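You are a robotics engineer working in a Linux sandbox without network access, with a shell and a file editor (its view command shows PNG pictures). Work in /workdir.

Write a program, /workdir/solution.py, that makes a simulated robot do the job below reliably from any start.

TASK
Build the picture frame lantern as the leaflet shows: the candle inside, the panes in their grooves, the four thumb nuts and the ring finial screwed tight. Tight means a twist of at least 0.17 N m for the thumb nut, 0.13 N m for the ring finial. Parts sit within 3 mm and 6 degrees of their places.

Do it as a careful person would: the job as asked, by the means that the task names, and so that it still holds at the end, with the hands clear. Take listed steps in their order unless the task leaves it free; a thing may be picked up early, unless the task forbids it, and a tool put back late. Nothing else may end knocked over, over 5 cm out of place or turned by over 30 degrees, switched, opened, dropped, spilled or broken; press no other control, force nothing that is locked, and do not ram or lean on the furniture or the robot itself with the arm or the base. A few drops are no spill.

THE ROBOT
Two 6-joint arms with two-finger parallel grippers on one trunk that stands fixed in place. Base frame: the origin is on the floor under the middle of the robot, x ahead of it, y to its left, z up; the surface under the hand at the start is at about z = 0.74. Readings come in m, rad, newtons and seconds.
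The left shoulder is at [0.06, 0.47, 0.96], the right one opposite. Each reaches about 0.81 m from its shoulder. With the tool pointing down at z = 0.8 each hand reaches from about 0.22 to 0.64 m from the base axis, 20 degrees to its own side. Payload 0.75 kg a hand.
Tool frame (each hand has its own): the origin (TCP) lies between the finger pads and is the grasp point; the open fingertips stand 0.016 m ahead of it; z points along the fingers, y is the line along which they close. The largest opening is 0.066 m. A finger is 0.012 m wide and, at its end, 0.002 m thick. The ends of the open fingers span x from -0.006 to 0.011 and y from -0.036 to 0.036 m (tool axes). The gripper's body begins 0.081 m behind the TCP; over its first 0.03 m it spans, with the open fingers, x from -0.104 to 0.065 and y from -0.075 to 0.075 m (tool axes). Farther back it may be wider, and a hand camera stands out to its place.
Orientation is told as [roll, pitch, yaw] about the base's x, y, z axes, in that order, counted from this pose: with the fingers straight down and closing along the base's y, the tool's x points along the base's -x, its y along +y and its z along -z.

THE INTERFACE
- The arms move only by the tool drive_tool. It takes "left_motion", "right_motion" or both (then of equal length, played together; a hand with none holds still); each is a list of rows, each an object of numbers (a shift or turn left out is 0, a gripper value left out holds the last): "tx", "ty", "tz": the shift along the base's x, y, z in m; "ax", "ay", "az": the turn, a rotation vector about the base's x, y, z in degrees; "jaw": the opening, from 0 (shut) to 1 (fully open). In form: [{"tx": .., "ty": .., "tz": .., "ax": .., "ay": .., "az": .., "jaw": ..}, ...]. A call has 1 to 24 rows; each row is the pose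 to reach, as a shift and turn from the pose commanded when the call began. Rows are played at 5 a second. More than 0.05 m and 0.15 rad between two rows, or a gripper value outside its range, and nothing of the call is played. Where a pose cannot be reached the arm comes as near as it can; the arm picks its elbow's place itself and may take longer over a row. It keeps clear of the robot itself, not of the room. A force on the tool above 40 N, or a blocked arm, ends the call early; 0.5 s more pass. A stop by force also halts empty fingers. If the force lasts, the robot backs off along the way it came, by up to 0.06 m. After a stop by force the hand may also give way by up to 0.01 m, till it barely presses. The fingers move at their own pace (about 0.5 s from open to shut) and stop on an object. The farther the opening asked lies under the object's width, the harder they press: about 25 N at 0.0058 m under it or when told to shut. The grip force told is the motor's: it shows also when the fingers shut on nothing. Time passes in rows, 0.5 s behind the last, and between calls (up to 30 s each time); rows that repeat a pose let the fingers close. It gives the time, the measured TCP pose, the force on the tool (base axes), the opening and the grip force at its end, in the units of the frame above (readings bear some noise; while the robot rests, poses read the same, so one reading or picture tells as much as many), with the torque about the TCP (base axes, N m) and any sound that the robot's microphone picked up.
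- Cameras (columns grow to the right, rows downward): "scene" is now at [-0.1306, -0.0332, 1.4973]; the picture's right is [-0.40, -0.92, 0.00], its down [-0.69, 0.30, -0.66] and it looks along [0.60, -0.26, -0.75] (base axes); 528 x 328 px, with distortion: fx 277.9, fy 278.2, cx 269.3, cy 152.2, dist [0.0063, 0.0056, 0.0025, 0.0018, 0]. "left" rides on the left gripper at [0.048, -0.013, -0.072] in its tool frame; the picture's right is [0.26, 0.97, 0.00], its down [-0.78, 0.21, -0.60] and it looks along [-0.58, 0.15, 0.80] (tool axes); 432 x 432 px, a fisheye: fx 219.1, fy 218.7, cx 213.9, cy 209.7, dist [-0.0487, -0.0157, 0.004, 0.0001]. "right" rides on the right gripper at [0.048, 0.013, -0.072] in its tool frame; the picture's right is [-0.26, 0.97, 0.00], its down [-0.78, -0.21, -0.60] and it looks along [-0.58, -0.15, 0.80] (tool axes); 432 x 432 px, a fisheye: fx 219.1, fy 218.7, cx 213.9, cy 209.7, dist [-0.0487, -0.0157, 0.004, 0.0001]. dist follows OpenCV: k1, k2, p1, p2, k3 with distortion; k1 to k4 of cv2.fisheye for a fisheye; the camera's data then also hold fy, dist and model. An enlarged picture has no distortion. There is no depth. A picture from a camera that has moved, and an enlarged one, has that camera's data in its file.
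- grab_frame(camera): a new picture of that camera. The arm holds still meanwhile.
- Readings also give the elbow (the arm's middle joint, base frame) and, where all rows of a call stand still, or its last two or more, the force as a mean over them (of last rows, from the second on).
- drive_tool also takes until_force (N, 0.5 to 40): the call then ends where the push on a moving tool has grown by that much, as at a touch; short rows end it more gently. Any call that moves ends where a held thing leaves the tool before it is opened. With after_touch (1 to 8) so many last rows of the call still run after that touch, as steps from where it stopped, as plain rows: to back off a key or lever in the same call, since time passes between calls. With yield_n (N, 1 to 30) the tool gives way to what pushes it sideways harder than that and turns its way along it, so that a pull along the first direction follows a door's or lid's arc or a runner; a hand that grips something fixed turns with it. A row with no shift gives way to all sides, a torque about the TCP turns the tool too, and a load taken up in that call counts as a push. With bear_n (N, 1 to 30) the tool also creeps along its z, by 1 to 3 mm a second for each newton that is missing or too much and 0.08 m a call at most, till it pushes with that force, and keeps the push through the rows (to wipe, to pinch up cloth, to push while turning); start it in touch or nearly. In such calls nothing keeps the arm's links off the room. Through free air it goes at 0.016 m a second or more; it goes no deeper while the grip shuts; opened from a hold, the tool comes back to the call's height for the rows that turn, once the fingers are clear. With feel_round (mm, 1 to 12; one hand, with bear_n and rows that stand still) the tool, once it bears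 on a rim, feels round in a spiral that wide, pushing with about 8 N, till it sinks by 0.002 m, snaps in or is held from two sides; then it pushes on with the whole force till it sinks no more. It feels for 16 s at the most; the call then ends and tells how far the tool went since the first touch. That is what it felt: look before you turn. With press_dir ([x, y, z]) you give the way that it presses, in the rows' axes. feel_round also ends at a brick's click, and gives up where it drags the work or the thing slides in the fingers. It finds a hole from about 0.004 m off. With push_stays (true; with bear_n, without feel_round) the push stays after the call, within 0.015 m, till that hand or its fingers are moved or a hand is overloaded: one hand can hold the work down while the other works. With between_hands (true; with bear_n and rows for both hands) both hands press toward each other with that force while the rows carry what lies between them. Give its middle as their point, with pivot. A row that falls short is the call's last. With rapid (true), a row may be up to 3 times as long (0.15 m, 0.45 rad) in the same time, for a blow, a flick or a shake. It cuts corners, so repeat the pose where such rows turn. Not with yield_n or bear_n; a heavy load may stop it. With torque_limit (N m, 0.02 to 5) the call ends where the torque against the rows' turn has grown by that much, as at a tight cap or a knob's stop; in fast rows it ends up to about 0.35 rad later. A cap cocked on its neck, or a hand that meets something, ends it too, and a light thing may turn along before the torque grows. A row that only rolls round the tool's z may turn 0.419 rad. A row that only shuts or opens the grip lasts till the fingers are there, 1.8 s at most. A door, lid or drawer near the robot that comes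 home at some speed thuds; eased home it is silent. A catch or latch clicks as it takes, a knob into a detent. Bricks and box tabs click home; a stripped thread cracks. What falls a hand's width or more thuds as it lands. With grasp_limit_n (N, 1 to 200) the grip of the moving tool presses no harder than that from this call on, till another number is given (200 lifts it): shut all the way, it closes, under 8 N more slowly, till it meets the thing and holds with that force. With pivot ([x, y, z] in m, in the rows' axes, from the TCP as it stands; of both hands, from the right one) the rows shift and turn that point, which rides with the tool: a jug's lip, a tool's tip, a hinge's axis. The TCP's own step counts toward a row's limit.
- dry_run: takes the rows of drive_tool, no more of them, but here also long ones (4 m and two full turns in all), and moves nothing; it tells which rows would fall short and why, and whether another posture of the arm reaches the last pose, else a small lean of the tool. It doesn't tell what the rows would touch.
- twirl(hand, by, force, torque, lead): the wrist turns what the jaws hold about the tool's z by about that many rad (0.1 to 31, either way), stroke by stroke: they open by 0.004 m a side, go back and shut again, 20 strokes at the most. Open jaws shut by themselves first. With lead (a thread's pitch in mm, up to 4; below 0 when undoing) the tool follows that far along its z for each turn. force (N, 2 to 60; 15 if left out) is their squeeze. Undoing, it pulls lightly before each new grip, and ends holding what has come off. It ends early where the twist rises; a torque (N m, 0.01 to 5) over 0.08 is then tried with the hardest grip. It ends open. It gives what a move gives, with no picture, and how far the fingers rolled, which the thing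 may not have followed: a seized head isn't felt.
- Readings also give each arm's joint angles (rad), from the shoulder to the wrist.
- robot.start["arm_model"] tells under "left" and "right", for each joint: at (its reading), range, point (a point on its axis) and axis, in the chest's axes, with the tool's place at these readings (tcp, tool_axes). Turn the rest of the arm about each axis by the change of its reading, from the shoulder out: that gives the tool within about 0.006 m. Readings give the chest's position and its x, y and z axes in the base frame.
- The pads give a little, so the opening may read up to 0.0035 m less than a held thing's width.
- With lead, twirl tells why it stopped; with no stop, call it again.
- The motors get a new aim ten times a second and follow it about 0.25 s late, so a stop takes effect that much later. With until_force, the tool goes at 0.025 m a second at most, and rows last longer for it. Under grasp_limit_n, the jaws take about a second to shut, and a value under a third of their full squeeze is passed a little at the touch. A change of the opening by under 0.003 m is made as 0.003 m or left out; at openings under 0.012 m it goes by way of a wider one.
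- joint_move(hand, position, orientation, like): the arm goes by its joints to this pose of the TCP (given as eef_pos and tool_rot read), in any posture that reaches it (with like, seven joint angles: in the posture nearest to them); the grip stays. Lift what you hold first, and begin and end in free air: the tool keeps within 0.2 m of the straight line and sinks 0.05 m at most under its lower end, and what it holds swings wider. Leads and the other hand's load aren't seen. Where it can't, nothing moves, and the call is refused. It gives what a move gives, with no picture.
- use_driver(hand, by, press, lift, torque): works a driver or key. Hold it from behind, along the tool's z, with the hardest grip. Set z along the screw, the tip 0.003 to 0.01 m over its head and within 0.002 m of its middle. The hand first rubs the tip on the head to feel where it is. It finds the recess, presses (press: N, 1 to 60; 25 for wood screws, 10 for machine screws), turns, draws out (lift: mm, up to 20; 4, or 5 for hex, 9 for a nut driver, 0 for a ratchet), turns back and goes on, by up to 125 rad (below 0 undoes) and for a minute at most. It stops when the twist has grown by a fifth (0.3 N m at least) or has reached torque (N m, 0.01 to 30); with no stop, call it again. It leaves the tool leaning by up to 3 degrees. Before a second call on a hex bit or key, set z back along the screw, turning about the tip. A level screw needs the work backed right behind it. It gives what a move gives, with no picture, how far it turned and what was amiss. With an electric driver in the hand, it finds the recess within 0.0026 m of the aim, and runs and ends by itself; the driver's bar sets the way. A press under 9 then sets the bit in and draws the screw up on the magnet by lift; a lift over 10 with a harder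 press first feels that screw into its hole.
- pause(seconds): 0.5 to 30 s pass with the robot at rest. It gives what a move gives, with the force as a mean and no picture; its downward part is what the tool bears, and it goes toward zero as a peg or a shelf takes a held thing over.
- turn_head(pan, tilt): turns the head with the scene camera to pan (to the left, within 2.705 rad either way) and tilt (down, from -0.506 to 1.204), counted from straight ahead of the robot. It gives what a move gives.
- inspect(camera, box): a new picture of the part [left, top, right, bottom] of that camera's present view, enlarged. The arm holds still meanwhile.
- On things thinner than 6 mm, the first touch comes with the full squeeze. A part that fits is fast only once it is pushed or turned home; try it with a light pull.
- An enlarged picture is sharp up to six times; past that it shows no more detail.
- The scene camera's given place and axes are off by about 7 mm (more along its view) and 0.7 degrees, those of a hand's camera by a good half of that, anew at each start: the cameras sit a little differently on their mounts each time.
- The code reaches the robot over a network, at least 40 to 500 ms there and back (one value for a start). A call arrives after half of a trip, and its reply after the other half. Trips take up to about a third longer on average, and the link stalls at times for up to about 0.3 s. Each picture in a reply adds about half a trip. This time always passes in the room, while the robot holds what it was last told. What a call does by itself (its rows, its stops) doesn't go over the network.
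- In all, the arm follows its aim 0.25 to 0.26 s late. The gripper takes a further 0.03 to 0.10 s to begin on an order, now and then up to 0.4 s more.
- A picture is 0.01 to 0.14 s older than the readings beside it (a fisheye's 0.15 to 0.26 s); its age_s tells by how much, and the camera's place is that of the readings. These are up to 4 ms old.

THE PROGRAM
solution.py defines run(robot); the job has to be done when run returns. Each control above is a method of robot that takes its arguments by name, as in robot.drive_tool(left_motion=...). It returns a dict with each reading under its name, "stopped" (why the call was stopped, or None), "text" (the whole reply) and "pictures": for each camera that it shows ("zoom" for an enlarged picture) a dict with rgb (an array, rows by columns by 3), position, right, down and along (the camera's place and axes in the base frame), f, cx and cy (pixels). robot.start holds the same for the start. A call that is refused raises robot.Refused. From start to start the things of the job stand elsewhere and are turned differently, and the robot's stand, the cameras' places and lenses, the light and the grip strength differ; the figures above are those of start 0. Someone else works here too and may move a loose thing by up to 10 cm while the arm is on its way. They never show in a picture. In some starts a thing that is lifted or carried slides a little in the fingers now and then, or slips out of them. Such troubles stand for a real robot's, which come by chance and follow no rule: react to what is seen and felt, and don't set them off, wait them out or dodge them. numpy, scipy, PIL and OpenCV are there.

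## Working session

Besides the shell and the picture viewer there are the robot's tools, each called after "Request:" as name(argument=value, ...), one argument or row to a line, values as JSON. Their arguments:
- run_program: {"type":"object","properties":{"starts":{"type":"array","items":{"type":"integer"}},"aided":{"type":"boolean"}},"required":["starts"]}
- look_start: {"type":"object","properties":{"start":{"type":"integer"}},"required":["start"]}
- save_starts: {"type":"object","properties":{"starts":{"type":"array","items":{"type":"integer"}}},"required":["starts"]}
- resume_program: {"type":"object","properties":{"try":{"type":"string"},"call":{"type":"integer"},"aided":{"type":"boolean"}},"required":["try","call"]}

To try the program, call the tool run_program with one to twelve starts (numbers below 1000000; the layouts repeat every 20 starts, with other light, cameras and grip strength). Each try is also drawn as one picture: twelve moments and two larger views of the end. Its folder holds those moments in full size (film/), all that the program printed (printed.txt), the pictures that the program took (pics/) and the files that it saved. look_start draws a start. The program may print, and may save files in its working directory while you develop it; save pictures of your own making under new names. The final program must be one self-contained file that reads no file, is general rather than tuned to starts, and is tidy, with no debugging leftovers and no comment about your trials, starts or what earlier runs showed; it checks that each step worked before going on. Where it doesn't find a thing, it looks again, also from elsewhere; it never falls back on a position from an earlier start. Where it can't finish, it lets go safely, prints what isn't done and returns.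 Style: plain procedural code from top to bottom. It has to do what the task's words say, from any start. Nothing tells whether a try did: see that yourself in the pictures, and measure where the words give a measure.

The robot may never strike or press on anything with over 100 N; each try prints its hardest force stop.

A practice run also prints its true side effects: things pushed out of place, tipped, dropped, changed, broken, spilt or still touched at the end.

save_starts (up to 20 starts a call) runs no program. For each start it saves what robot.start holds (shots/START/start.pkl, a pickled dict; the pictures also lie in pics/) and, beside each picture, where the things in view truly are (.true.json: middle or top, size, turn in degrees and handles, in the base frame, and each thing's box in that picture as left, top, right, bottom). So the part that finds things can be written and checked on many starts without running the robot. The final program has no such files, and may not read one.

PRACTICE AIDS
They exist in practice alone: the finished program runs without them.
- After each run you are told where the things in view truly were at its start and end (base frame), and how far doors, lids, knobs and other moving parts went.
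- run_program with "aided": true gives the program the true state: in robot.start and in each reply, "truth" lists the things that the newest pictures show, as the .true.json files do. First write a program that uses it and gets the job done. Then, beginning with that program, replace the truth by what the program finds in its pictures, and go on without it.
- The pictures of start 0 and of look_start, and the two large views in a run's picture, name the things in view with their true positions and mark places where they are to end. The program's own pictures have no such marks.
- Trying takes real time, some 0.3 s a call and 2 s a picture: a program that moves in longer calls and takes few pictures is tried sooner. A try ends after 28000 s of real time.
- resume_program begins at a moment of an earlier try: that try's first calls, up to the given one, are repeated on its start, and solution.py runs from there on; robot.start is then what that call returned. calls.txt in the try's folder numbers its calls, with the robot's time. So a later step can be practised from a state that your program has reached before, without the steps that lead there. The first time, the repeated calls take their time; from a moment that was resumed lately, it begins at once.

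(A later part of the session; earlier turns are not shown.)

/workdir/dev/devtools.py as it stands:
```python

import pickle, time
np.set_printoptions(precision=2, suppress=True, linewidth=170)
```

```bash
cd /workdir; ls; ls src dev runs; cat dev/build.sh; cat src/00_head.py src/10_shapes.py
```

```text
dev
pics
runs
shots
solution.py
src
start0
dev:
base0.py
base1.py
build.sh
cal1.py
devtools.py
dims.py
e1.py
e2.py
k1.py
lib.py
mont.py
plot.py
prep6.py
v0.py
v1.py

runs:
002_start1
003_start0
004_start0
005_start0
005_start1
006_start2
007_start2
008_start2
008_start3
009_start2
009_start4

src:
00_head.py
10_shapes.py
20_vision.py
30_arm.py
#!/bin/bash
# usage: build.sh [experiment file]
cd /workdir
cat src/*.py > solution.py
if [ -n "$1" ]; then cat dev/devtools.py "$1" >> solution.py; fi
python3 -c "import ast;ast.parse(open('/workdir/solution.py').read())"
"""Builds the picture frame lantern.

The cutting mat's printed grid is the reference for all measuring: it gives the true pose of a
camera from one picture, and with that each arm is calibrated. Parts are found and measured by
fitting their edges to pictures. Lengths are in m and poses are 4 x 4 matrices in the world frame,
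which is the robot's base frame levelled on the mat. Part shapes are written in mm.
"""
from types import SimpleNamespace

import cv2
import numpy as np
from scipy import ndimage
from scipy.spatial import ConvexHull
from scipy.spatial.transform import Rotation

MM = 0.001
DEG = np.pi / 180
X, Y, Z = np.eye(3)
S = SimpleNamespace()  # everything that is learnt during a run


class Trouble(Exception):
    """A step did not work."""


# ---------------------------------------------------------------- poses

def frame(rotation=np.eye(3), position=(0, 0, 0)):
    pose = np.eye(4)
    pose[:3, :3] = rotation
    pose[:3, 3] = position
    return pose


def turn(vector):
    return Rotation.from_rotvec(vector).as_matrix()


def shift(x=0.0, y=0.0, z=0.0):
    return frame(position=(x, y, z))


def spin(angle, axis=Z):
    return frame(turn(angle * axis))


def inverse(pose):
    return frame(pose[:3, :3].T, -pose[:3, :3].T @ pose[:3, 3])


def apply(pose, points):
    return np.asarray(points) @ pose[:3, :3].T + pose[:3, 3]


def nudge(pose, step):
    """Shifts a pose by step[:3] and turns it about its own origin by step[3:]."""
    return frame(turn(step[3:]) @ pose[:3, :3], pose[:3, 3] + step[:3])


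def gap(goal, pose):
    """The step that nudges pose to goal."""
    rotation = Rotation.from_matrix(goal[:3, :3] @ pose[:3, :3].T)
    return np.r_[goal[:3, 3] - pose[:3, 3], rotation.as_rotvec()]


def norm(vectors):
    return np.linalg.norm(vectors, axis=-1)


def unit(vectors):
    return vectors / np.maximum(norm(vectors), 1e-12)[..., None]


def wrap(value, period):
    return (value + period / 2) % period - period / 2


def heading(pose):
    return np.arctan2(pose[1, 0], pose[0, 0])


def tilt(pose):
    return np.arccos(np.clip(pose[2, 2], -1, 1))


def spread(lateral, height, lean, yaw):
    """Standard deviations of a pose, given in mm and degrees."""
    return np.array([lateral * MM, lateral * MM, height * MM, lean * DEG, lean * DEG, yaw * DEG])


# ---------------------------------------------------------------- shapes
# A shape is a list of edge samples and of convex solids. A sample is a row of point, tangent and
# radius: with a radius it stands for the outline of a round body about that tangent.

def stroke(a, b, radius=0.0, spacing=3.0):
    a, b = np.array(a, float), np.array(b, float)
    count = int(np.clip(norm(b - a) / spacing, 1, 14))
    along = (np.arange(count)[:, None] + 0.5) / count
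    rows = np.c_[a + (b - a) * along, np.tile(unit(b - a), (count, 1)), np.full(count, radius)]
    return [rows, rows * [1, 1, 1, 1, 1, 1, -1]] if radius else [rows]


def outline(corners):
    return [rows for a, b in zip(corners, np.roll(corners, -1, 0)) for rows in stroke(a, b)]


def oblong(width, depth, z, at=(0, 0)):
    signs = [(-1, -1), (1, -1), (1, 1), (-1, 1)]
    return np.array([[at[0] + sx * width / 2, at[1] + sy * depth / 2, z] for sx, sy in signs])


def circle(diameter, z, at=(0, 0)):
    angle = np.linspace(0, 2 * np.pi, int(np.clip(diameter * 1.6, 12, 48)), endpoint=False)
    cos, sin, zero = np.cos(angle), np.sin(angle), 0 * angle
    return [np.c_[at[0] + diameter / 2 * cos, at[1] + diameter / 2 * sin, zero + z, -sin, cos, zero, zero]]


def block(low, high):
    """Edges and solid between two outlines."""
    sides = [rows for a, b in zip(low, high) for rows in stroke(a, b)]
    return outline(low) + outline(high) + sides + [ConvexHull(np.r_[low, high])]


def barrel(diameter, low, high, at=(0, 0)):
    rims = circle(diameter, low, at) + circle(diameter, high, at)
    return stroke((*at, low), (*at, high), diameter / 2, 2.0) + [ConvexHull(np.concatenate(rims)[:, :3])]


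def drum(diameter, low, high, at=(0, 0)):
    return barrel(diameter, low, high, at) + circle(diameter, low, at) + circle(diameter, high, at)


def shape(pieces, colour, period):
    """period: the turn about its z after which the shape looks the same, 0 if it is round."""
    edges = np.concatenate([piece for piece in pieces if isinstance(piece, np.ndarray)] + [np.zeros((0, 7))])
    hulls = [piece for piece in pieces if isinstance(piece, ConvexHull)]
    corners = np.concatenate([hull.points for hull in hulls]) * MM
    low, high = corners.min(0), corners.max(0)
    return SimpleNamespace(
        edges=edges * [MM, MM, MM, 1, 1, 1, MM], colour=colour, period=period * DEG, corners=corners,
        solids=[np.unique(hull.equations.round(6), axis=0) * [1, 1, 1, MM] for hull in hulls],
        middle=(low + high) / 2, radius=norm(corners - (low + high) / 2).max(), height=high[2])
```

```bash
cd /workdir; cat src/20_vision.py src/30_arm.py
```

```text
# ---------------------------------------------------------------- pictures

GRID = 0.02


def make_view(picture):
    left, _, right = np.linalg.svd(np.stack([picture["right"], picture["down"], picture["along"]], 1))
    pose = frame(left @ right, picture["position"])
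    return SimpleNamespace(
        rgb=np.asarray(picture["rgb"], np.float32), pose=pose, told=pose, slopes=None,
        focal=np.array([picture["f"], picture.get("fy", picture["f"])]),
        centre=np.array([picture["cx"], picture["cy"]]),
        fisheye=picture["dist"] if picture.get("model") == "fisheye" else None)


def project(view, points):
    local = (np.asarray(points) - view.pose[:3, 3]) @ view.pose[:3, :3]
    if view.fisheye is None:
        scale = 1 / np.maximum(local[..., 2], 1e-4)
    else:
        off_axis = norm(local[..., :2]) + 1e-12
        angle = np.arctan2(off_axis, local[..., 2])
        scale = angle * np.polyval([*view.fisheye[::-1], 1], angle ** 2) / off_axis
    return view.centre + view.focal * local[..., :2] * scale[..., None]


def rays(view, pixels):
    """Directions of the pixels of an undistorted picture, in the camera's axes."""
    flat = (pixels - view.centre) / view.focal
    return unit(np.concatenate([flat, np.ones_like(flat[..., :1])], -1))


def in_picture(view, pixels, border=4):
    return ((pixels > border) & (pixels < np.array(view.rgb.shape[1::-1]) - 1 - border)).all(-1)


def pick_pixels(image, pixels):
    flat = pixels.reshape(-1, 2).astype(np.float32)
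    padded = np.r_[flat, np.zeros((256 - len(flat) % 256, 2), np.float32)].reshape(-1, 256, 2)
    values = cv2.remap(image, padded, None, cv2.INTER_LINEAR, borderMode=cv2.BORDER_REPLICATE)
    return values.reshape(-1, *image.shape[2:])[:len(flat)].reshape(pixels.shape[:-1] + image.shape[2:])


def is_blue(rgb):
    return (rgb[..., 2] > 1.12 * rgb[..., 0] + 5) & (rgb[..., 2] > 60)


def grid_points(view, blur=1.3):
    """Points on the mat's lines: their rays, and the normals of the planes that hold the lines."""
    light = np.log(view.rgb @ np.float32([0.6, 0.4, 0]) + 10)
    gx, gy, xx, xy, yy = (ndimage.gaussian_filter(light, blur, order=order)
                          for order in ((0, 1), (1, 0), (0, 2), (1, 1), (2, 0)))
    mean, half = (xx + yy) / 2, np.hypot((xx - yy) / 2, xy)
    angle = 0.5 * np.arctan2(2 * xy, xx - yy) + np.pi / 2
    across = np.stack([np.cos(angle), np.sin(angle)], -1)
    crest = across * ((gx * across[..., 0] + gy * across[..., 1]) / np.maximum(half - mean, 1e-9))[..., None]
    smooth = cv2.GaussianBlur(view.rgb, (0, 0), 1.0)
    level = np.exp(ndimage.gaussian_filter(light, 3))
    grain = np.percentile(np.r_[(half * level)[is_blue(smooth)], 0], 25) / level
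    ridge = (half - mean > np.maximum(0.012 / blur ** 2, 9 * grain)) & (abs(mean + half) < 0.35 * (half - mean))
    ridge &= (abs(crest) < 0.5).all(-1)
    pixels, across = np.argwhere(ridge)[:, ::-1] + crest[ridge], across[ridge]
    one, other = (pick_pixels(smooth, pixels + across * side * 3.5 * blur) for side in (1, -1))
    keep = is_blue(one) & is_blue(other) & in_picture(view, pixels)
    keep &= abs(np.log((one[:, 0] + 10) / (other[:, 0] + 10))) < 0.15
    pixels, across = pixels[keep], across[keep]
    sight = rays(view, pixels)
    return sight, unit(np.cross(sight, rays(view, pixels + across[:, ::-1] * [1, -1])))


def lock_on_grid(sight, planes, pose):
    """A first camera pose in the grid's frame, from the lines' directions and their spacing."""
    rotation, position = pose[:3, :3], pose[:3, 3].copy()
    for scale in (0.2, 0.15, 0.1, 0.06, 0.04, 0.03, 0.03):
        normals = planes @ rotation.T
        line = np.eye(3)[abs(normals[:, :2]).argmin(1)]
        miss, slope = (normals * line).sum(1), np.cross(normals, line)
        weighted = slope.T / (1 + (miss / scale) ** 2) ** 2
        rotation = turn(-np.linalg.solve(weighted @ slope + 1e-3 * np.eye(3), weighted @ miss)) @ rotation
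    down = sight @ rotation.T
    heights = position[2] + np.arange(-0.03, 0.03, 0.0005)
    runs = [(down[:, axis] / -down[:, 2])[line[:, axis] == 0] for axis in (0, 1)]
    waves = np.stack([np.exp(2j * np.pi / GRID * np.outer(heights, run[::2])).sum(1) for run in runs], 1)
    best = abs(waves).sum(1).argmax()
    position[:2] += wrap(-np.angle(waves[best]) * GRID / (2 * np.pi) - position[:2], GRID)
    position[2] = heights[best]
    return frame(rotation, position)


def fit_grid(sight, planes, focal, guess, rough):
    """The camera pose that the mat's grid gives, the one nearest to guess, or None."""
    start = inverse(S.grid) @ guess
    steep = (sight @ start[:3, :3].T)[:, 2] < -0.25
    sight, planes = sight[steep], planes[steep]
    if len(sight) < 300:
        return None
    pose = lock_on_grid(sight, planes, start) if rough else start
    lie = abs(planes @ pose[:3, :3].T)[:, :2]
    straight = lie.min(1) < 0.12
    sight, axis = sight[straight], lie.argmax(1)[straight]
    rows = np.arange(len(axis))
    if min(axis.sum(), len(axis) - axis.sum()) < 100:
        return None
    for scale in (12, 8, 6, 4, 3, 2, 1.5, 1, 1, 1):
        down = sight @ pose[:3, :3].T
        reach = down * (pose[2, 3] / -down[:, 2])[:, None]
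        place = (pose[:3, 3] + reach)[rows, axis]
        line = np.round(place / GRID).astype(int)
        miss = place - line * GRID - S.misprint[axis, line % 200]
        slope = np.eye(3)[axis]
        slope[:, 2] = -down[rows, axis] / down[:, 2]
        noise = np.hypot(0.5 * norm(reach) * norm(slope) / focal, 0.15 * MM)
        slope = np.c_[slope, np.cross(reach, slope)]
        weighted = slope.T / (1 + (miss / noise / scale) ** 2) ** 2 / noise ** 2
        certainty = weighted @ slope + np.eye(6)
        pose = nudge(pose, -np.linalg.solve(certainty, weighted @ miss))
        pose[:2, 3] = start[:2, 3] + wrap(pose[:2, 3] - start[:2, 3], GRID)
    good = abs(miss) < 2 * noise
    if good.mean() < 0.7:
        return None
    axes = np.kron(np.eye(2), S.grid[:3, :3])
    return SimpleNamespace(pose=S.grid @ pose, certainty=axes @ certainty @ axes.T / 10,
                           axis=axis[good], line=line[good] % 200, miss=miss[good])


def edge_slopes(view):
    """The picture without the mat's lines, and its colour gradients."""
    if view.slopes is None:
        width = 2 * int(1.0 * MM * view.focal[0] / (view.pose[2, 3] - S.grid[2, 3]) + 2) + 1
        opened = cv2.morphologyEx(view.rgb, cv2.MORPH_OPEN, np.ones((width, width), np.uint8))
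        printed = is_blue(opened) & (view.rgb[..., 2] > 0.97 * view.rgb[..., 0])
        view.plain = cv2.GaussianBlur(np.where(printed[..., None], opened, view.rgb), (0, 0), 0.8)
        view.slopes = [cv2.Scharr(view.plain, -1, *order, scale=1 / 32) for order in ((1, 0), (0, 1))]
    return view.slopes


def blocked(points, eye, form, pose, margin):
    """Which of the points a shape, grown by margin, hides from the eye."""
    hidden = np.zeros(len(points), bool)
    eye, points = apply(inverse(pose), eye), apply(inverse(pose), points)
    near = np.flatnonzero(norm(np.cross(unit(points - eye), form.middle - eye)) < form.radius + 2 * abs(margin))
    for planes in form.solids if len(near) else []:
        at_eye = planes[:, :3] @ eye + planes[:, 3] - margin
        at_point = points[near] @ planes[:, :3].T + planes[:, 3] - margin
        crossing = at_eye / np.where(abs(at_eye - at_point) < 1e-12, 1e-12, at_eye - at_point)
        enter = np.where(at_eye > 0, np.where(at_point < 0, crossing, 2), 0).max(1)
        leave = np.where((at_eye <= 0) & (at_point > 0), crossing, 1).min(1)
        hidden[near] |= enter < leave
    return hidden


def visible_edges(view, form, pose, others):
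    """The edge samples in sight: their indices, points and the directions across them."""
    eye = view.pose[:3, 3]
    points, tangents = apply(pose, form.edges[:, :3]), form.edges[:, 3:6] @ pose[:3, :3].T
    sideways = np.cross(tangents, unit(points - eye))
    across, radius = unit(sideways), form.edges[:, 6:]
    sine = radius / norm(np.cross(points - eye, tangents))[:, None].clip(1e-6)
    sine = sine.clip(-1, 1)
    points = points + radius * (across * np.sqrt(1 - sine ** 2) + np.cross(tangents, across) * sine)
    seen = (norm(sideways) > 0.2) & in_picture(view, project(view, points))
    seen &= ~blocked(points, eye, form, pose, -0.15 * MM)
    for other, place, margin in others:
        seen[seen] = ~blocked(points[seen], eye, other, place, margin)
    return np.flatnonzero(seen), points[seen], across[seen]


def edge_peaks(view, points, across, reach, count=6):
    """The picture's strongest edges across each sample: their offsets, strengths and a pixel's size."""
    pixels = project(view, points)
    normal = (project(view, points + 1e-4 * across) - pixels) / 1e-4
    tangent = unit(project(view, points + 1e-4 * np.cross(across, unit(points - view.pose[:3, 3]))) - pixels)
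    square = tangent[:, ::-1] * [1, -1]
    pixel = 1 / abs((normal * square).sum(1))
    step = max(0.5 * np.median(pixel), reach / 150)
    offsets = np.arange(-int(reach / step) - 4, int(reach / step) + 5) * step
    spots = pixels[:, None] + normal[:, None] * offsets[:, None]
    gx, gy = (pick_pixels(slope, spots) for slope in edge_slopes(view))
    crosswise, lengthwise = (norm(gx * way[:, None, :1] + gy * way[:, None, 1:]) for way in (square, tangent))
    before, middle, after = crosswise[:, :-2], crosswise[:, 1:-1], crosswise[:, 2:]
    contrast = (crosswise - lengthwise).clip(0) / (pick_pixels(view.plain, spots).mean(-1) + 40)
    strength = np.where((middle > before) & (middle >= after), contrast[:, 1:-1], 0)
    strength *= in_picture(view, spots[:, 1:-1], 2)
    exact = offsets[1:-1] + step * (after - before) / (2 * (2 * middle - before - after)).clip(1e-6)
    best = np.argsort(-strength, 1)[:, :count]
    strength = np.take_along_axis(strength, best, 1)
    found = np.where(strength > 0, np.take_along_axis(exact, best, 1), 1.0)
    return found, strength ** 2 / (strength ** 2 + 0.04 ** 2), pixel


def match_edges(slope, found, strength, pixel, certainty, centre, starts, widths):
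    """Improves many trial steps at once; gives the best step, its matches and its certainty."""
    steps = starts
    for width in widths:
        scale = np.hypot(width, 0.7 * pixel)
        miss = found - (steps @ slope.T)[..., None]
        match = strength * np.exp(-0.5 * (miss / scale[:, None]) ** 2)
        miss = np.take_along_axis(miss, match.argmax(-1)[..., None], -1)[..., 0]
        match = match.max(-1)
        score = match.sum(1) - ((steps - centre) @ certainty * (steps - centre)).sum(1)
        keep = np.argsort(-score)[:max(1, min(len(steps) // 2, 60))]
        steps, miss, match = steps[keep], miss[keep], match[keep]
        weighted = slope.T * (match / scale ** 2 / 4)[:, None]
        total = weighted @ slope + certainty
        pull = weighted @ miss[..., None] + ((centre - steps) @ certainty)[..., None]
        steps = steps + np.linalg.solve(total, pull)[..., 0]
    return steps[0], match[0], total[0]


def fit_shape(views, form, guess, doubt):
    """Fits a shape's edges to pictures. views: pairs of a view and what may hide the shape in it.

    doubt: the standard deviations of guess, about the shape's middle. The result holds the pose,
    the share of the edges that were matched, also for each view, and the remaining doubt.
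    """
    middle = frame(position=form.middle)
    pose, certainty = guess @ middle, np.diag(1 / doubt ** 2)
    chance = np.random.default_rng(0)
    wide = max(doubt[:3].max(), doubt[3:].max() * form.radius / 2, 0.5 * MM)
    for search, reach in ((True, 3 * wide), (wide > 2 * MM, 2.5 * MM), (False, 1.2 * MM)):
        parts, owner = [], []
        for number, (view, others) in enumerate(views):
            _, points, across = visible_edges(view, form, pose @ inverse(middle), others)
            if len(points):
                slope = np.c_[across, np.cross(points - pose[:3, 3], across)]
                parts.append((slope, *edge_peaks(view, points, across, reach)))
                owner += [number] * len(points)
        if len(owner) < 12:
            return SimpleNamespace(pose=guess, share=0.0, shares=np.zeros(len(views)), count=0, doubt=doubt)
        starts, widths = np.zeros((1, 6)), np.array([4, 3, 2, 1.5, 1, 1]) * 0.1 * MM
        if search:
            size = 1.0 if reach > 2.5 * MM else 0.8 * MM / wide
            starts = np.r_[starts, chance.normal(size=(700, 6)) * doubt * size]
            widths = np.geomspace(max(0.4 * wide * size, 0.4 * MM), 0.2 * MM, 9)
        step, match, total = match_edges(*map(np.concatenate, zip(*parts)), certainty,
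                                         gap(guess @ middle, pose), starts, widths)
        pose = nudge(pose, step)
    owner = np.array(owner)
    shares = np.array([match[owner == number].sum() / max((owner == number).sum(), 1) for number in range(len(views))])
    return SimpleNamespace(pose=pose @ inverse(middle), share=match.mean(), shares=shares, count=len(match),
                           doubt=np.sqrt(np.diag(np.linalg.inv(total))))


# ---------------------------------------------------------------- arms

JOINTS = [0, 1, 3, 4, 5, 6]
OPEN = 0.066
FINGERS_DOWN = frame(np.diag([-1.0, 1.0, -1.0]))
SLACK = np.array([4.5, 7.0, 7.5, 8.0, 2.0, 3.5]) * 1e-3  # how far friction lets each joint trail its aim
ENCODER_NOISE = 0.5e-3
CALIBRATION_DOUBT = np.r_[[0.04] * 6, [4 * MM] * 3, [0.008] * 3, [0.01] * 3, [0.01] * 3]


def make_arm(name, start):
    model, chest = start["arm_model"][name], np.array(start["chest position"])
    left, _, right = np.linalg.svd(np.array(model["tool_axes"]).T)
    arm = SimpleNamespace(
        name=name, at=np.array(model["at"])[JOINTS], limits=np.array(model["range"])[JOINTS],
        pivots=np.array(model["point"])[JOINTS] + chest, axes=unit(np.array(model["axis"])[JOINTS]),
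        end=frame(left @ right, np.array(model["tcp"]) + chest),
        calibration=np.zeros(18), sightings=[], correction=np.zeros(6), held=None, grip=None)
    read_arm(arm, start)
    arm.aim = arm.joints.copy()
    arm.mount = inverse(forward(arm, arm.joints)[0]) @ make_view(start["pictures"][name]).told
    return arm


def read_arm(arm, reply):
    told = frame(Rotation.from_euler("xyz", reply[arm.name + "_tool_rot"]).as_matrix(), reply[arm.name + "_eef_pos"])
    arm.joints = np.array(reply[arm.name + "_joint angles"])[JOINTS]
    pose, slope = forward(arm, arm.joints)
    scale = np.array([5, 5, 5, 1, 1, 1.0])
    slope, miss = slope * scale[:, None], gap(told @ FINGERS_DOWN, pose) * scale
    arm.joints += np.linalg.solve(slope.T @ slope + np.eye(6), slope.T @ miss)
    arm.opening, arm.squeeze = reply[arm.name + "_grip_width"], reply[arm.name + "_finger_force"]
    arm.force, arm.torque = np.array(reply[arm.name + "_ft_force"]), np.array(reply[arm.name + "_moment"])


def forward(arm, joints):
    """The tool's pose at these joint angles, and its slope with respect to them."""
    rotations = turn(arm.axes * (joints - arm.at)[:, None])
    pose, pivots, axes = np.eye(4), [], []
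    for rotation, pivot, axis in zip(rotations, arm.pivots, arm.axes):
        pivots.append(apply(pose, pivot))
        axes.append(pose[:3, :3] @ axis)
        pose = pose @ frame(rotation, pivot - rotation @ pivot)
    pose = pose @ arm.end
    return pose, np.c_[np.cross(axes, pose[:3, 3] - pivots), axes].T


def stand(arm):
    return nudge(np.eye(4), arm.calibration[12:])


def tool_pose(arm, joints=None):
    """Where the tool truly is."""
    joints = arm.joints + arm.correction if joints is None else joints
    return stand(arm) @ forward(arm, joints + arm.calibration[:6])[0]


def camera_mount(arm):
    return nudge(arm.mount, arm.calibration[6:12])


def solve_joints(arm, goal, joints):
    """The joint readings at which the tool is truly at goal, or None."""
    goal, joints = inverse(stand(arm)) @ goal, joints + arm.calibration[:6]
    for _ in range(40):
        pose, slope = forward(arm, joints)
        miss = gap(goal, pose)
        if norm(miss) < 1e-6:
            joints = joints - arm.calibration[:6]
            inside = (joints > arm.limits[:, 0] + 0.05) & (joints < arm.limits[:, 1] - 0.05)
            return joints if inside.all() and joints[2] > 0.3 else None
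        step = np.linalg.solve(slope.T @ slope + 1e-6 * np.eye(6), slope.T @ miss)
        joints = joints + step * min(1, 0.4 / abs(step).max())
    return None


def camera_slopes(arm, joints):
    """The camera's pose and its slopes with respect to the joints and to the calibration."""
    tool, by_joints = forward(arm, joints + arm.calibration[:6])
    camera = stand(arm) @ tool @ camera_mount(arm)
    by_joints[:3] += np.cross(by_joints[3:].T, apply(tool, camera_mount(arm)[:3, 3]) - tool[:3, 3]).T
    by_stand = np.eye(6)
    by_stand[:3, 3:] = np.cross(np.eye(3), camera[:3, 3]).T
    return camera, by_joints, np.c_[by_joints, np.kron(np.eye(2), tool[:3, :3]), by_stand]


def calibrate(arm):
    """Fits the joints' zeros, the camera's mount and the arm's stand to all camera poses seen so far."""
    for _ in range(3):
        total = np.diag(CALIBRATION_DOUBT ** -2)
        pull = -total @ arm.calibration
        for joints, seen in arm.sightings:
            camera, by_joints, slope = camera_slopes(arm, joints)
            weight = np.linalg.inv(np.linalg.inv(seen.certainty) + by_joints @ by_joints.T * ENCODER_NOISE ** 2)
            miss = gap(seen.pose, camera)
            weight /= 1 + miss @ weight @ miss / 30
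            total += slope.T @ weight @ slope
            pull += slope.T @ weight @ miss
        arm.calibration += np.linalg.solve(total, pull)


def command(name, **arguments):
    reply = getattr(S.robot, name)(**arguments)
    for arm in S.arms:
        if arm.name + "_eef_pos" in reply:
            before = arm.joints
            read_arm(arm, reply)
            if abs(arm.joints - before).max() > 1e-3:
                arm.correction = np.zeros(6)
    return reply


def drive(arm, aims, jaw=None, **options):
    """Plays joint aims as the rows of one call; tells whether all of them were played."""
    start = forward(arm, arm.aim)[0]
    rows = []
    for aim in aims:
        step = gap(forward(arm, aim)[0], start)
        rows.append(dict(zip(("tx", "ty", "tz", "ax", "ay", "az"), map(float, np.r_[step[:3], step[3:] / DEG]))))
        if jaw is not None:
            rows[-1]["jaw"] = float(np.clip(jaw / OPEN, 0, 1))
    reply = command("drive_tool", **{arm.name + "_motion": rows}, **options)
    done = not reply["stopped"] and "out of reach" not in reply["text"]
    arm.aim = aims[-1].copy() if done else arm.joints.copy()
    return done
```

```bash
cd /workdir; cat dev/e2.py; cat /tmp/t.py; cat dev/dims.py dev/lib.py dev/devtools.py
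```

```text
def rough(arm,goal,hold=1):
    a=tool_pose(arm,arm.aim); d=gap(goal,a); n=int(max(norm(d[:3])/0.03,norm(d[3:])/0.12))+1; q=arm.aim; Q=[]
    for i in range(1,n+1): q=solve_joints(arm,nudge(a,d*i/n),q); Q.append(q)
    Q+=[q]*hold
    for k in range(0,len(Q),24): drive(arm,Q[k:k+24])
def see(arm):
    v=make_view(command('inspect',camera=arm.name,box=[120,20,310,210])['pictures']['zoom'])
    f=fit_grid(*grid_points(v),v.focal[0],tool_pose(arm,arm.joints)@camera_mount(arm),True)
    return f
def run(robot):
    S.robot=robot; S.grid=shift(0.003,-0.007,0.746); S.misprint=np.zeros((2,200))
    S.arms=L,R=[make_arm(n,robot.start) for n in('left','right')]
    rough(L,shift(0.3,0.4,1.05)@FINGERS_DOWN)
    for p,y in (((0.3,-0.3,0.95),0),((0.3,-0.25,0.95),40),((0.35,-0.2,0.97),-40),((0.42,-0.2,0.97),0)):
        rough(R,shift(*p)@spin(y*DEG)@FINGERS_DOWN); f=see(R); R.sightings.append((R.joints.copy(),f)); calibrate(R)
    out=[]; rng=np.random.default_rng(0)
    def rec(tag,**k):
        f=see(R); cam,J,_=camera_slopes(R,R.joints); Jt=forward(R,R.joints)[1]
        t=R.joints+np.linalg.solve(J,gap(f.pose,cam))
        out.append(dict(tag=tag,aim=R.aim.copy(),q=R.joints.copy(),t=t,tau=Jt.T@np.r_[R.force,R.torque],**k)); return t
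    q0=R.aim.copy(); back=np.array([1,-1,-1,1,-1,1])*0.03
    for n in (1,3):
        for i in range(7):
            g=q0+rng.uniform(-0.003,0.003,6)
            drive(R,[g+back]*3+[g+back*(1-k/n) for k in range(1,n+1)]+[g]*2+[g+np.sign(back)*SLACK*0.7]*4); rec(f'A{n}',g=g)
    # stiffness and centre
    drive(R,[R.aim-SLACK/2])
    for sg in (1,-1,1,-1):
        drive(R,[R.aim+sg*SLACK]*1); command('pause',seconds=4); rec('K')
    K=[o for o in out if o['tag']=='K']
    centre=np.mean([o['aim']-o['t'] for o in K],0)
    kp=(K[0]['tau']-K[1]['tau']+K[2]['tau']-K[3]['tau'])/((K[0]['aim']-K[0]['t'])-(K[1]['aim']-K[1]['t'])+(K[2]['aim']-K[2]['t'])-(K[3]['aim']-K[3]['t']))
    print('kp',kp,'tau',np.mean([o['tau'] for o in K],0),'lag',centre*1000)
    centre=centre+np.clip(np.mean([o['tau'] for o in K],0)/np.array([200,200,200,40,40,20]),-0.004,0.004)
    drive(R,[K[-1]['t']+centre]*6); t=rec('B0')
    for n in (1,3,16):
        for amp in (0.005,0.008,0.011,0.014,0.018):
            if n==16 and amp>0.012: continue
            for sg in (1,-1):
                drive(R,[t+centre+sg*amp*np.array([1,-1,1,1,0.6,0.7])]*n+[t+centre]*4); t1=rec('B',n=n,amp=amp*sg,t0=t); t=t1
    pickle.dump(out,open('out.pkl','wb'))
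import sys; sys.path.insert(0,'/workdir/dev')
from lib import *
for run in sys.argv[1:]:
  O=pickle.load(open(f'/workdir/runs/{run}/out.pkl','rb')); print(run)
  for tag in('A1','A3'):
    E=np.array([(o['t']-o['g'])*1000 for o in O if o['tag']==tag])
    if len(E): print(tag,'mean',E.mean(0),'sd',E[1:].std(0))
  if 'x' in run: continue
  for o in O:
    if o['tag']=='K': print('K',(o['aim']-o['t'])*1000,o['tau'])
    if o['tag']=='B' and '008' not in run: print('B',o['n'],o['amp']*1000,(o['t']-o['t0'])*1000*np.array([1,-1,1,1,1,1]))
from lib import *
G,S.misprint=pickle.load(open('/tmp/g6.pkl','rb'))
def views(ks,scene=True): return [v for k in ks for v in G[k] if v.fisheye is None and v.tag!='wide']+([v for v in G[0] if v.fisheye is None] if scene else [])
def measure(name,build,P,V,pose,fixed=(),doubt=spread(3,0.01,0.01,2),others=[]):
    P=dict(P); keys=[k for k in P if k not in fixed]
    f=fit_shape([(v,others) for v in V],build(P),pose,doubt); pose=f.pose
    for it,w in enumerate([1.0,0.8,0.6,0.4,0.3,0.2,0.15,0.1,0.1]):
        form=build(P); forms=[build({**P,k:P[k]+1e-4}) for k in keys]; A=[];F=[];St=[];Px=[]
        for v in V:
            i,p,a=visible_edges(v,form,pose,others)
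            if not len(i): continue
            cols=[(((g.edges[i,:3]-form.edges[i,:3])@pose[:3,:3].T*a).sum(1)+g.edges[i,6]-form.edges[i,6])/1e-4 if len(g.edges)==len(form.edges) else np.zeros(len(i)) for g in forms]
            A.append(np.c_[a,np.cross(p-pose[:3,3],a),np.array(cols).T]); fo,st,px=edge_peaks(v,p,a,2.5*MM); F.append(fo);St.append(st);Px.append(px)
        A,F,St,Px=map(np.concatenate,(A,F,St,Px)); n=A.shape[1]
        step,match,tot=match_edges(A,F,St,Px,np.diag(1/np.r_[doubt,[2.]*len(keys)]**2),np.zeros(n),np.zeros((1,n)),[w*MM]*3)
        pose=nudge(pose,step[:6])
        for k,d in zip(keys,step[6:]): P[k]+=d
    sd=np.sqrt(np.diag(np.linalg.inv(tot)))[6:]
    print(name,pose[:3,3]*1000,round(heading(pose)/DEG,2),'share',round(match.mean(),2),' '.join(f'{k}={P[k]:.2f}({s:.2f})' for k,s in zip(keys,sd)))
    form=build(P); V2=sorted(V,key=lambda v:-len(visible_edges(v,form,pose,others)[0])*min(v.focal[0]/norm(v.pose[:3,3]-pose[:3,3]),6000))
    return [overlay(v,[(form,pose,others)],crop=390) for v in V2[:2]]
def base(P):
    e=block(oblong(P['w'],P['w'],0),oblong(P['w'],P['w'],P['h']))+circle(P['rec'],P['h'])
    for c in oblong(P['s'],P['s'],0)[:,:2]:
        e+=outline(oblong(P['pk'],P['pk'],P['h'],c))+barrel(P['rod'],P['h']+1,P['top']-14,c)+barrel(P['thr'],P['top']-11,P['top']-P['ch'],c)+circle(P['tip'],P['top'],c)
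    return shape(e,'',90)
def post(P):
    w,g,d=P['w']/2,P['g']/2,P['d']; q=np.array([[g,-w],[w,-w],[w,-g],[w-d,-g],[w-d,g],[w,g]])
    q=np.array([[g,-w],[w,-w],[w,-g],[w-d,-g],[w-d,g]]); pts=np.concatenate([q@turn(Z*k*np.pi/2)[:2,:2].T for k in range(4)])
    top=np.c_[pts,np.full(20,P['h'])]; e=outline(top)+circle(P['hole'],P['h'])
    for k,p in enumerate(pts):
        if k%5<3: e+=stroke((*p,0),(*p,P['h']))
        if k%5<2: e+=stroke((*p,0),(*pts[k+1],0))
    return shape(e+[ConvexHull(np.r_[oblong(2*w,2*w,0),oblong(2*w,2*w,P['h'])])],'',90)
def pane(P):
    w,h,b,t=P['w']/2,P['h'],P['b'],P['t']/2; e=[]
    for y in(-t,t): e+=outline(np.array([[-w,y,0],[w,y,0],[w,y,h],[-w,y,h]]))+outline(np.array([[-w+b,y,b],[w-b,y,b],[w-b,y,h-b],[-w+b,y,h-b]]))
    for s in(-1,1): e+=[ConvexHull(np.r_[oblong(b,2*t,0,(s*(w-b/2),0)),oblong(b,2*t,h,(s*(w-b/2),0))])]
    for z in(0,h-b): e+=[ConvexHull(np.r_[oblong(2*w,2*t,z),oblong(2*w,2*t,z+b)])]
    return shape(e,'',180)
def crown(P):
    w,i,h=P['w'],P['i'],P['h']; e=outline(oblong(w,w,0))+outline(oblong(w,w,h))+outline(oblong(i,i,0))+outline(oblong(i,i,h)); b=(w-i)/2
    for c in oblong(P['s'],P['s'],0)[:,:2]: e+=circle(P['hole'],h,c)
    for s in(-1,1):
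        c=s*(w+i)/4; e+=[ConvexHull(np.r_[oblong(b,w,0,(c,0)),oblong(b,w,h,(c,0))]),ConvexHull(np.r_[oblong(w,b,0,(0,c)),oblong(w,b,h,(0,c))])]
    return shape(e,'',90)
def roof(P):
    w,n=P['w'],P['n']
    return shape(block(oblong(w,w,P['z0']),oblong(w,w,P['z1']))+block(oblong(w,w,P['z1']),oblong(n,n,P['z2']))+block(oblong(n,n,P['z2']),oblong(n,n,P['z3']))+barrel(P['rod'],P['z3']+1,P['top']-1)+circle(4.5,P['top']),'',90)
def cup(P): return shape(drum(P['d'],0,P['h'])+circle(P['i'],P['h']),'',0)
def candle(P): return shape(drum(P['d'],0,P['h']),'',0)
def hood(P): return shape(drum(P['d'],0,P['h1'])+circle(P['i'],P['h']),'',0)
def nut(P): return shape(drum(P['d'],P['z0'],P['h']),'',0)
def ring(P):
    e=[]
    for a in np.arange(16)*np.pi/8:
        c=np.array([np.cos(a),np.sin(a),0])*P['R']+[0,0,P['z']]
        for t in (X,Y,Z,unit(X+Y),unit(X-Y)): e+=[np.array([[*c,*t,P['r']],[*c,*t,-P['r']]])]
        e+=[ConvexHull(c+P['r']*unit(np.array([[i,j,k] for i in(-1,0,1) for j in(-1,0,1) for k in(-1,0,1) if i or j or k],float)))]
    return shape(e,'',22.5)
def finial(P):
    e=drum(P['d'],0,P['h']); A=np.arange(24)*np.pi/12; c=np.c_[0*A,P['R']*np.sin(A),P['z']+P['R']*np.cos(A)]
    for k in range(24):
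        t=np.array([0,np.cos(A[k]),-np.sin(A[k])]); e+=[np.array([[*c[k],*t,P['r']],[*c[k],*t,-P['r']]])]
    return shape(e,'',180)
if __name__=='__main__':
    z=0.746; ims=[]
    holder=[(shape(block(oblong(62,22,0),oblong(62,22,22)),'',0),shift(0.488,-0.316,z),1*MM)]
    ims+=measure('base',base,dict(w=136,h=16,rec=37.5,s=100,pk=21,rod=6,thr=6,top=144,ch=1,tip=4.5),views([7,8,9,10]),shift(0.438,-0.152,z),fixed=('ch',),doubt=spread(6,0.01,0.01,2))
    ims+=measure('post',post,dict(w=20,g=5,d=4,h=116,hole=8),views([1,2,3]),shift(0.368,-0.297,z))
    ims+=measure('pane',pane,dict(w=87,h=108,b=8,t=3),views([5,6]),shift(0.488,-0.316,z),doubt=spread(3,0.01,1,2),others=holder)
    ims+=measure('crown',crown,dict(w=128,i=68,h=8,s=100,hole=8),views([16,17]),shift(0.478,0.158,0.758))
    ims+=measure('roof',roof,dict(w=80,n=28,z0=5,z1=8,z2=34,z3=48,rod=6,top=70),views([18,19]),shift(0.498,0.008,z))
    ims+=measure('ring',ring,dict(R=24.5,r=5,z=5),views([20]),shift(0.383,0.008,0.756))
    ims+=measure('cup',cup,dict(d=36,h=26,i=31),views([21]),shift(0.353,0.108,z))[:1]
    ims+=measure('candle',candle,dict(d=28,h=54),views([22]),shift(0.353,0.188,z))[:1]
    ims+=measure('hood',hood,dict(d=46,h1=8,h=12,i=8),views([13]),shift(0.288,0.008,z))
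    ims+=measure('nut',nut,dict(d=22,z0=0,h=13),views([14,15]),shift(0.283,-0.297,z))
    ims+=measure('finial',finial,dict(d=18,h=12,R=14,r=2.5,z=28),views([11,12]),shift(0.288,-0.088,z),doubt=spread(4,0.01,0.01,3))
    sheet(ims,4,'/tmp/a.png')
import sys,glob,json,pickle,time,re
from PIL import Image
import os
for f in sorted(glob.glob('/workdir/src/*.py')):
    exec(compile(open(f).read(),f,'exec'))
from plot import panel,sheet
np.set_printoptions(precision=2,suppress=True,linewidth=170)
S.grid=shift(0.003,-0.007,0.746); S.misprint=np.zeros((2,200))
def load(path):
    c=json.load(open(path+'.json')); c={k:(np.array(v) if isinstance(v,list) else v) for k,v in c.items()}
    c['rgb']=np.array(Image.open(path+'.png').convert('RGB')); return make_view(c)
def overlay(view,items,scale=2,crop=None):
    im=cv2.resize(np.asarray(view.rgb).clip(0,255).astype(np.uint8),None,fx=scale,fy=scale,interpolation=cv2.INTER_CUBIC); allp=[]
    for it in items:
        form,pose,others=it[:3]; col=it[3] if len(it)>3 else (255,0,0)
        _,p,a=visible_edges(view,form,pose,others)
        if not len(p): continue
        uv=(project(view,p)+0.5)*scale-0.5; allp.append(uv)
        for u in uv: cv2.circle(im,(int(u[0]*16),int(u[1]*16)),14,col,-1,cv2.LINE_AA,4)
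    if crop and allp:
        a=np.concatenate(allp); c=(a.min(0)+a.max(0))/2; r=(a.max(0)-a.min(0)).max()/2+15
        M=np.array([[crop/2/r,0,crop/2-c[0]*crop/2/r],[0,crop/2/r,crop/2-c[1]*crop/2/r]])
        im=cv2.warpAffine(np.asarray(view.rgb).clip(0,255).astype(np.uint8),M@np.array([[scale,0,(scale-1)/2],[0,scale,(scale-1)/2],[0,0,1]]),(crop,crop),flags=cv2.INTER_CUBIC)
        for it,uv in zip([i for i in items],allp):
            for u in uv@M[:,:2].T+M[:,2]: cv2.circle(im,(int(u[0]*16),int(u[1]*16)),14,it[3] if len(it)>3 else (255,0,0),-1,cv2.LINE_AA,4)
    return im

import pickle, time
np.set_printoptions(precision=2, suppress=True, linewidth=170)
```

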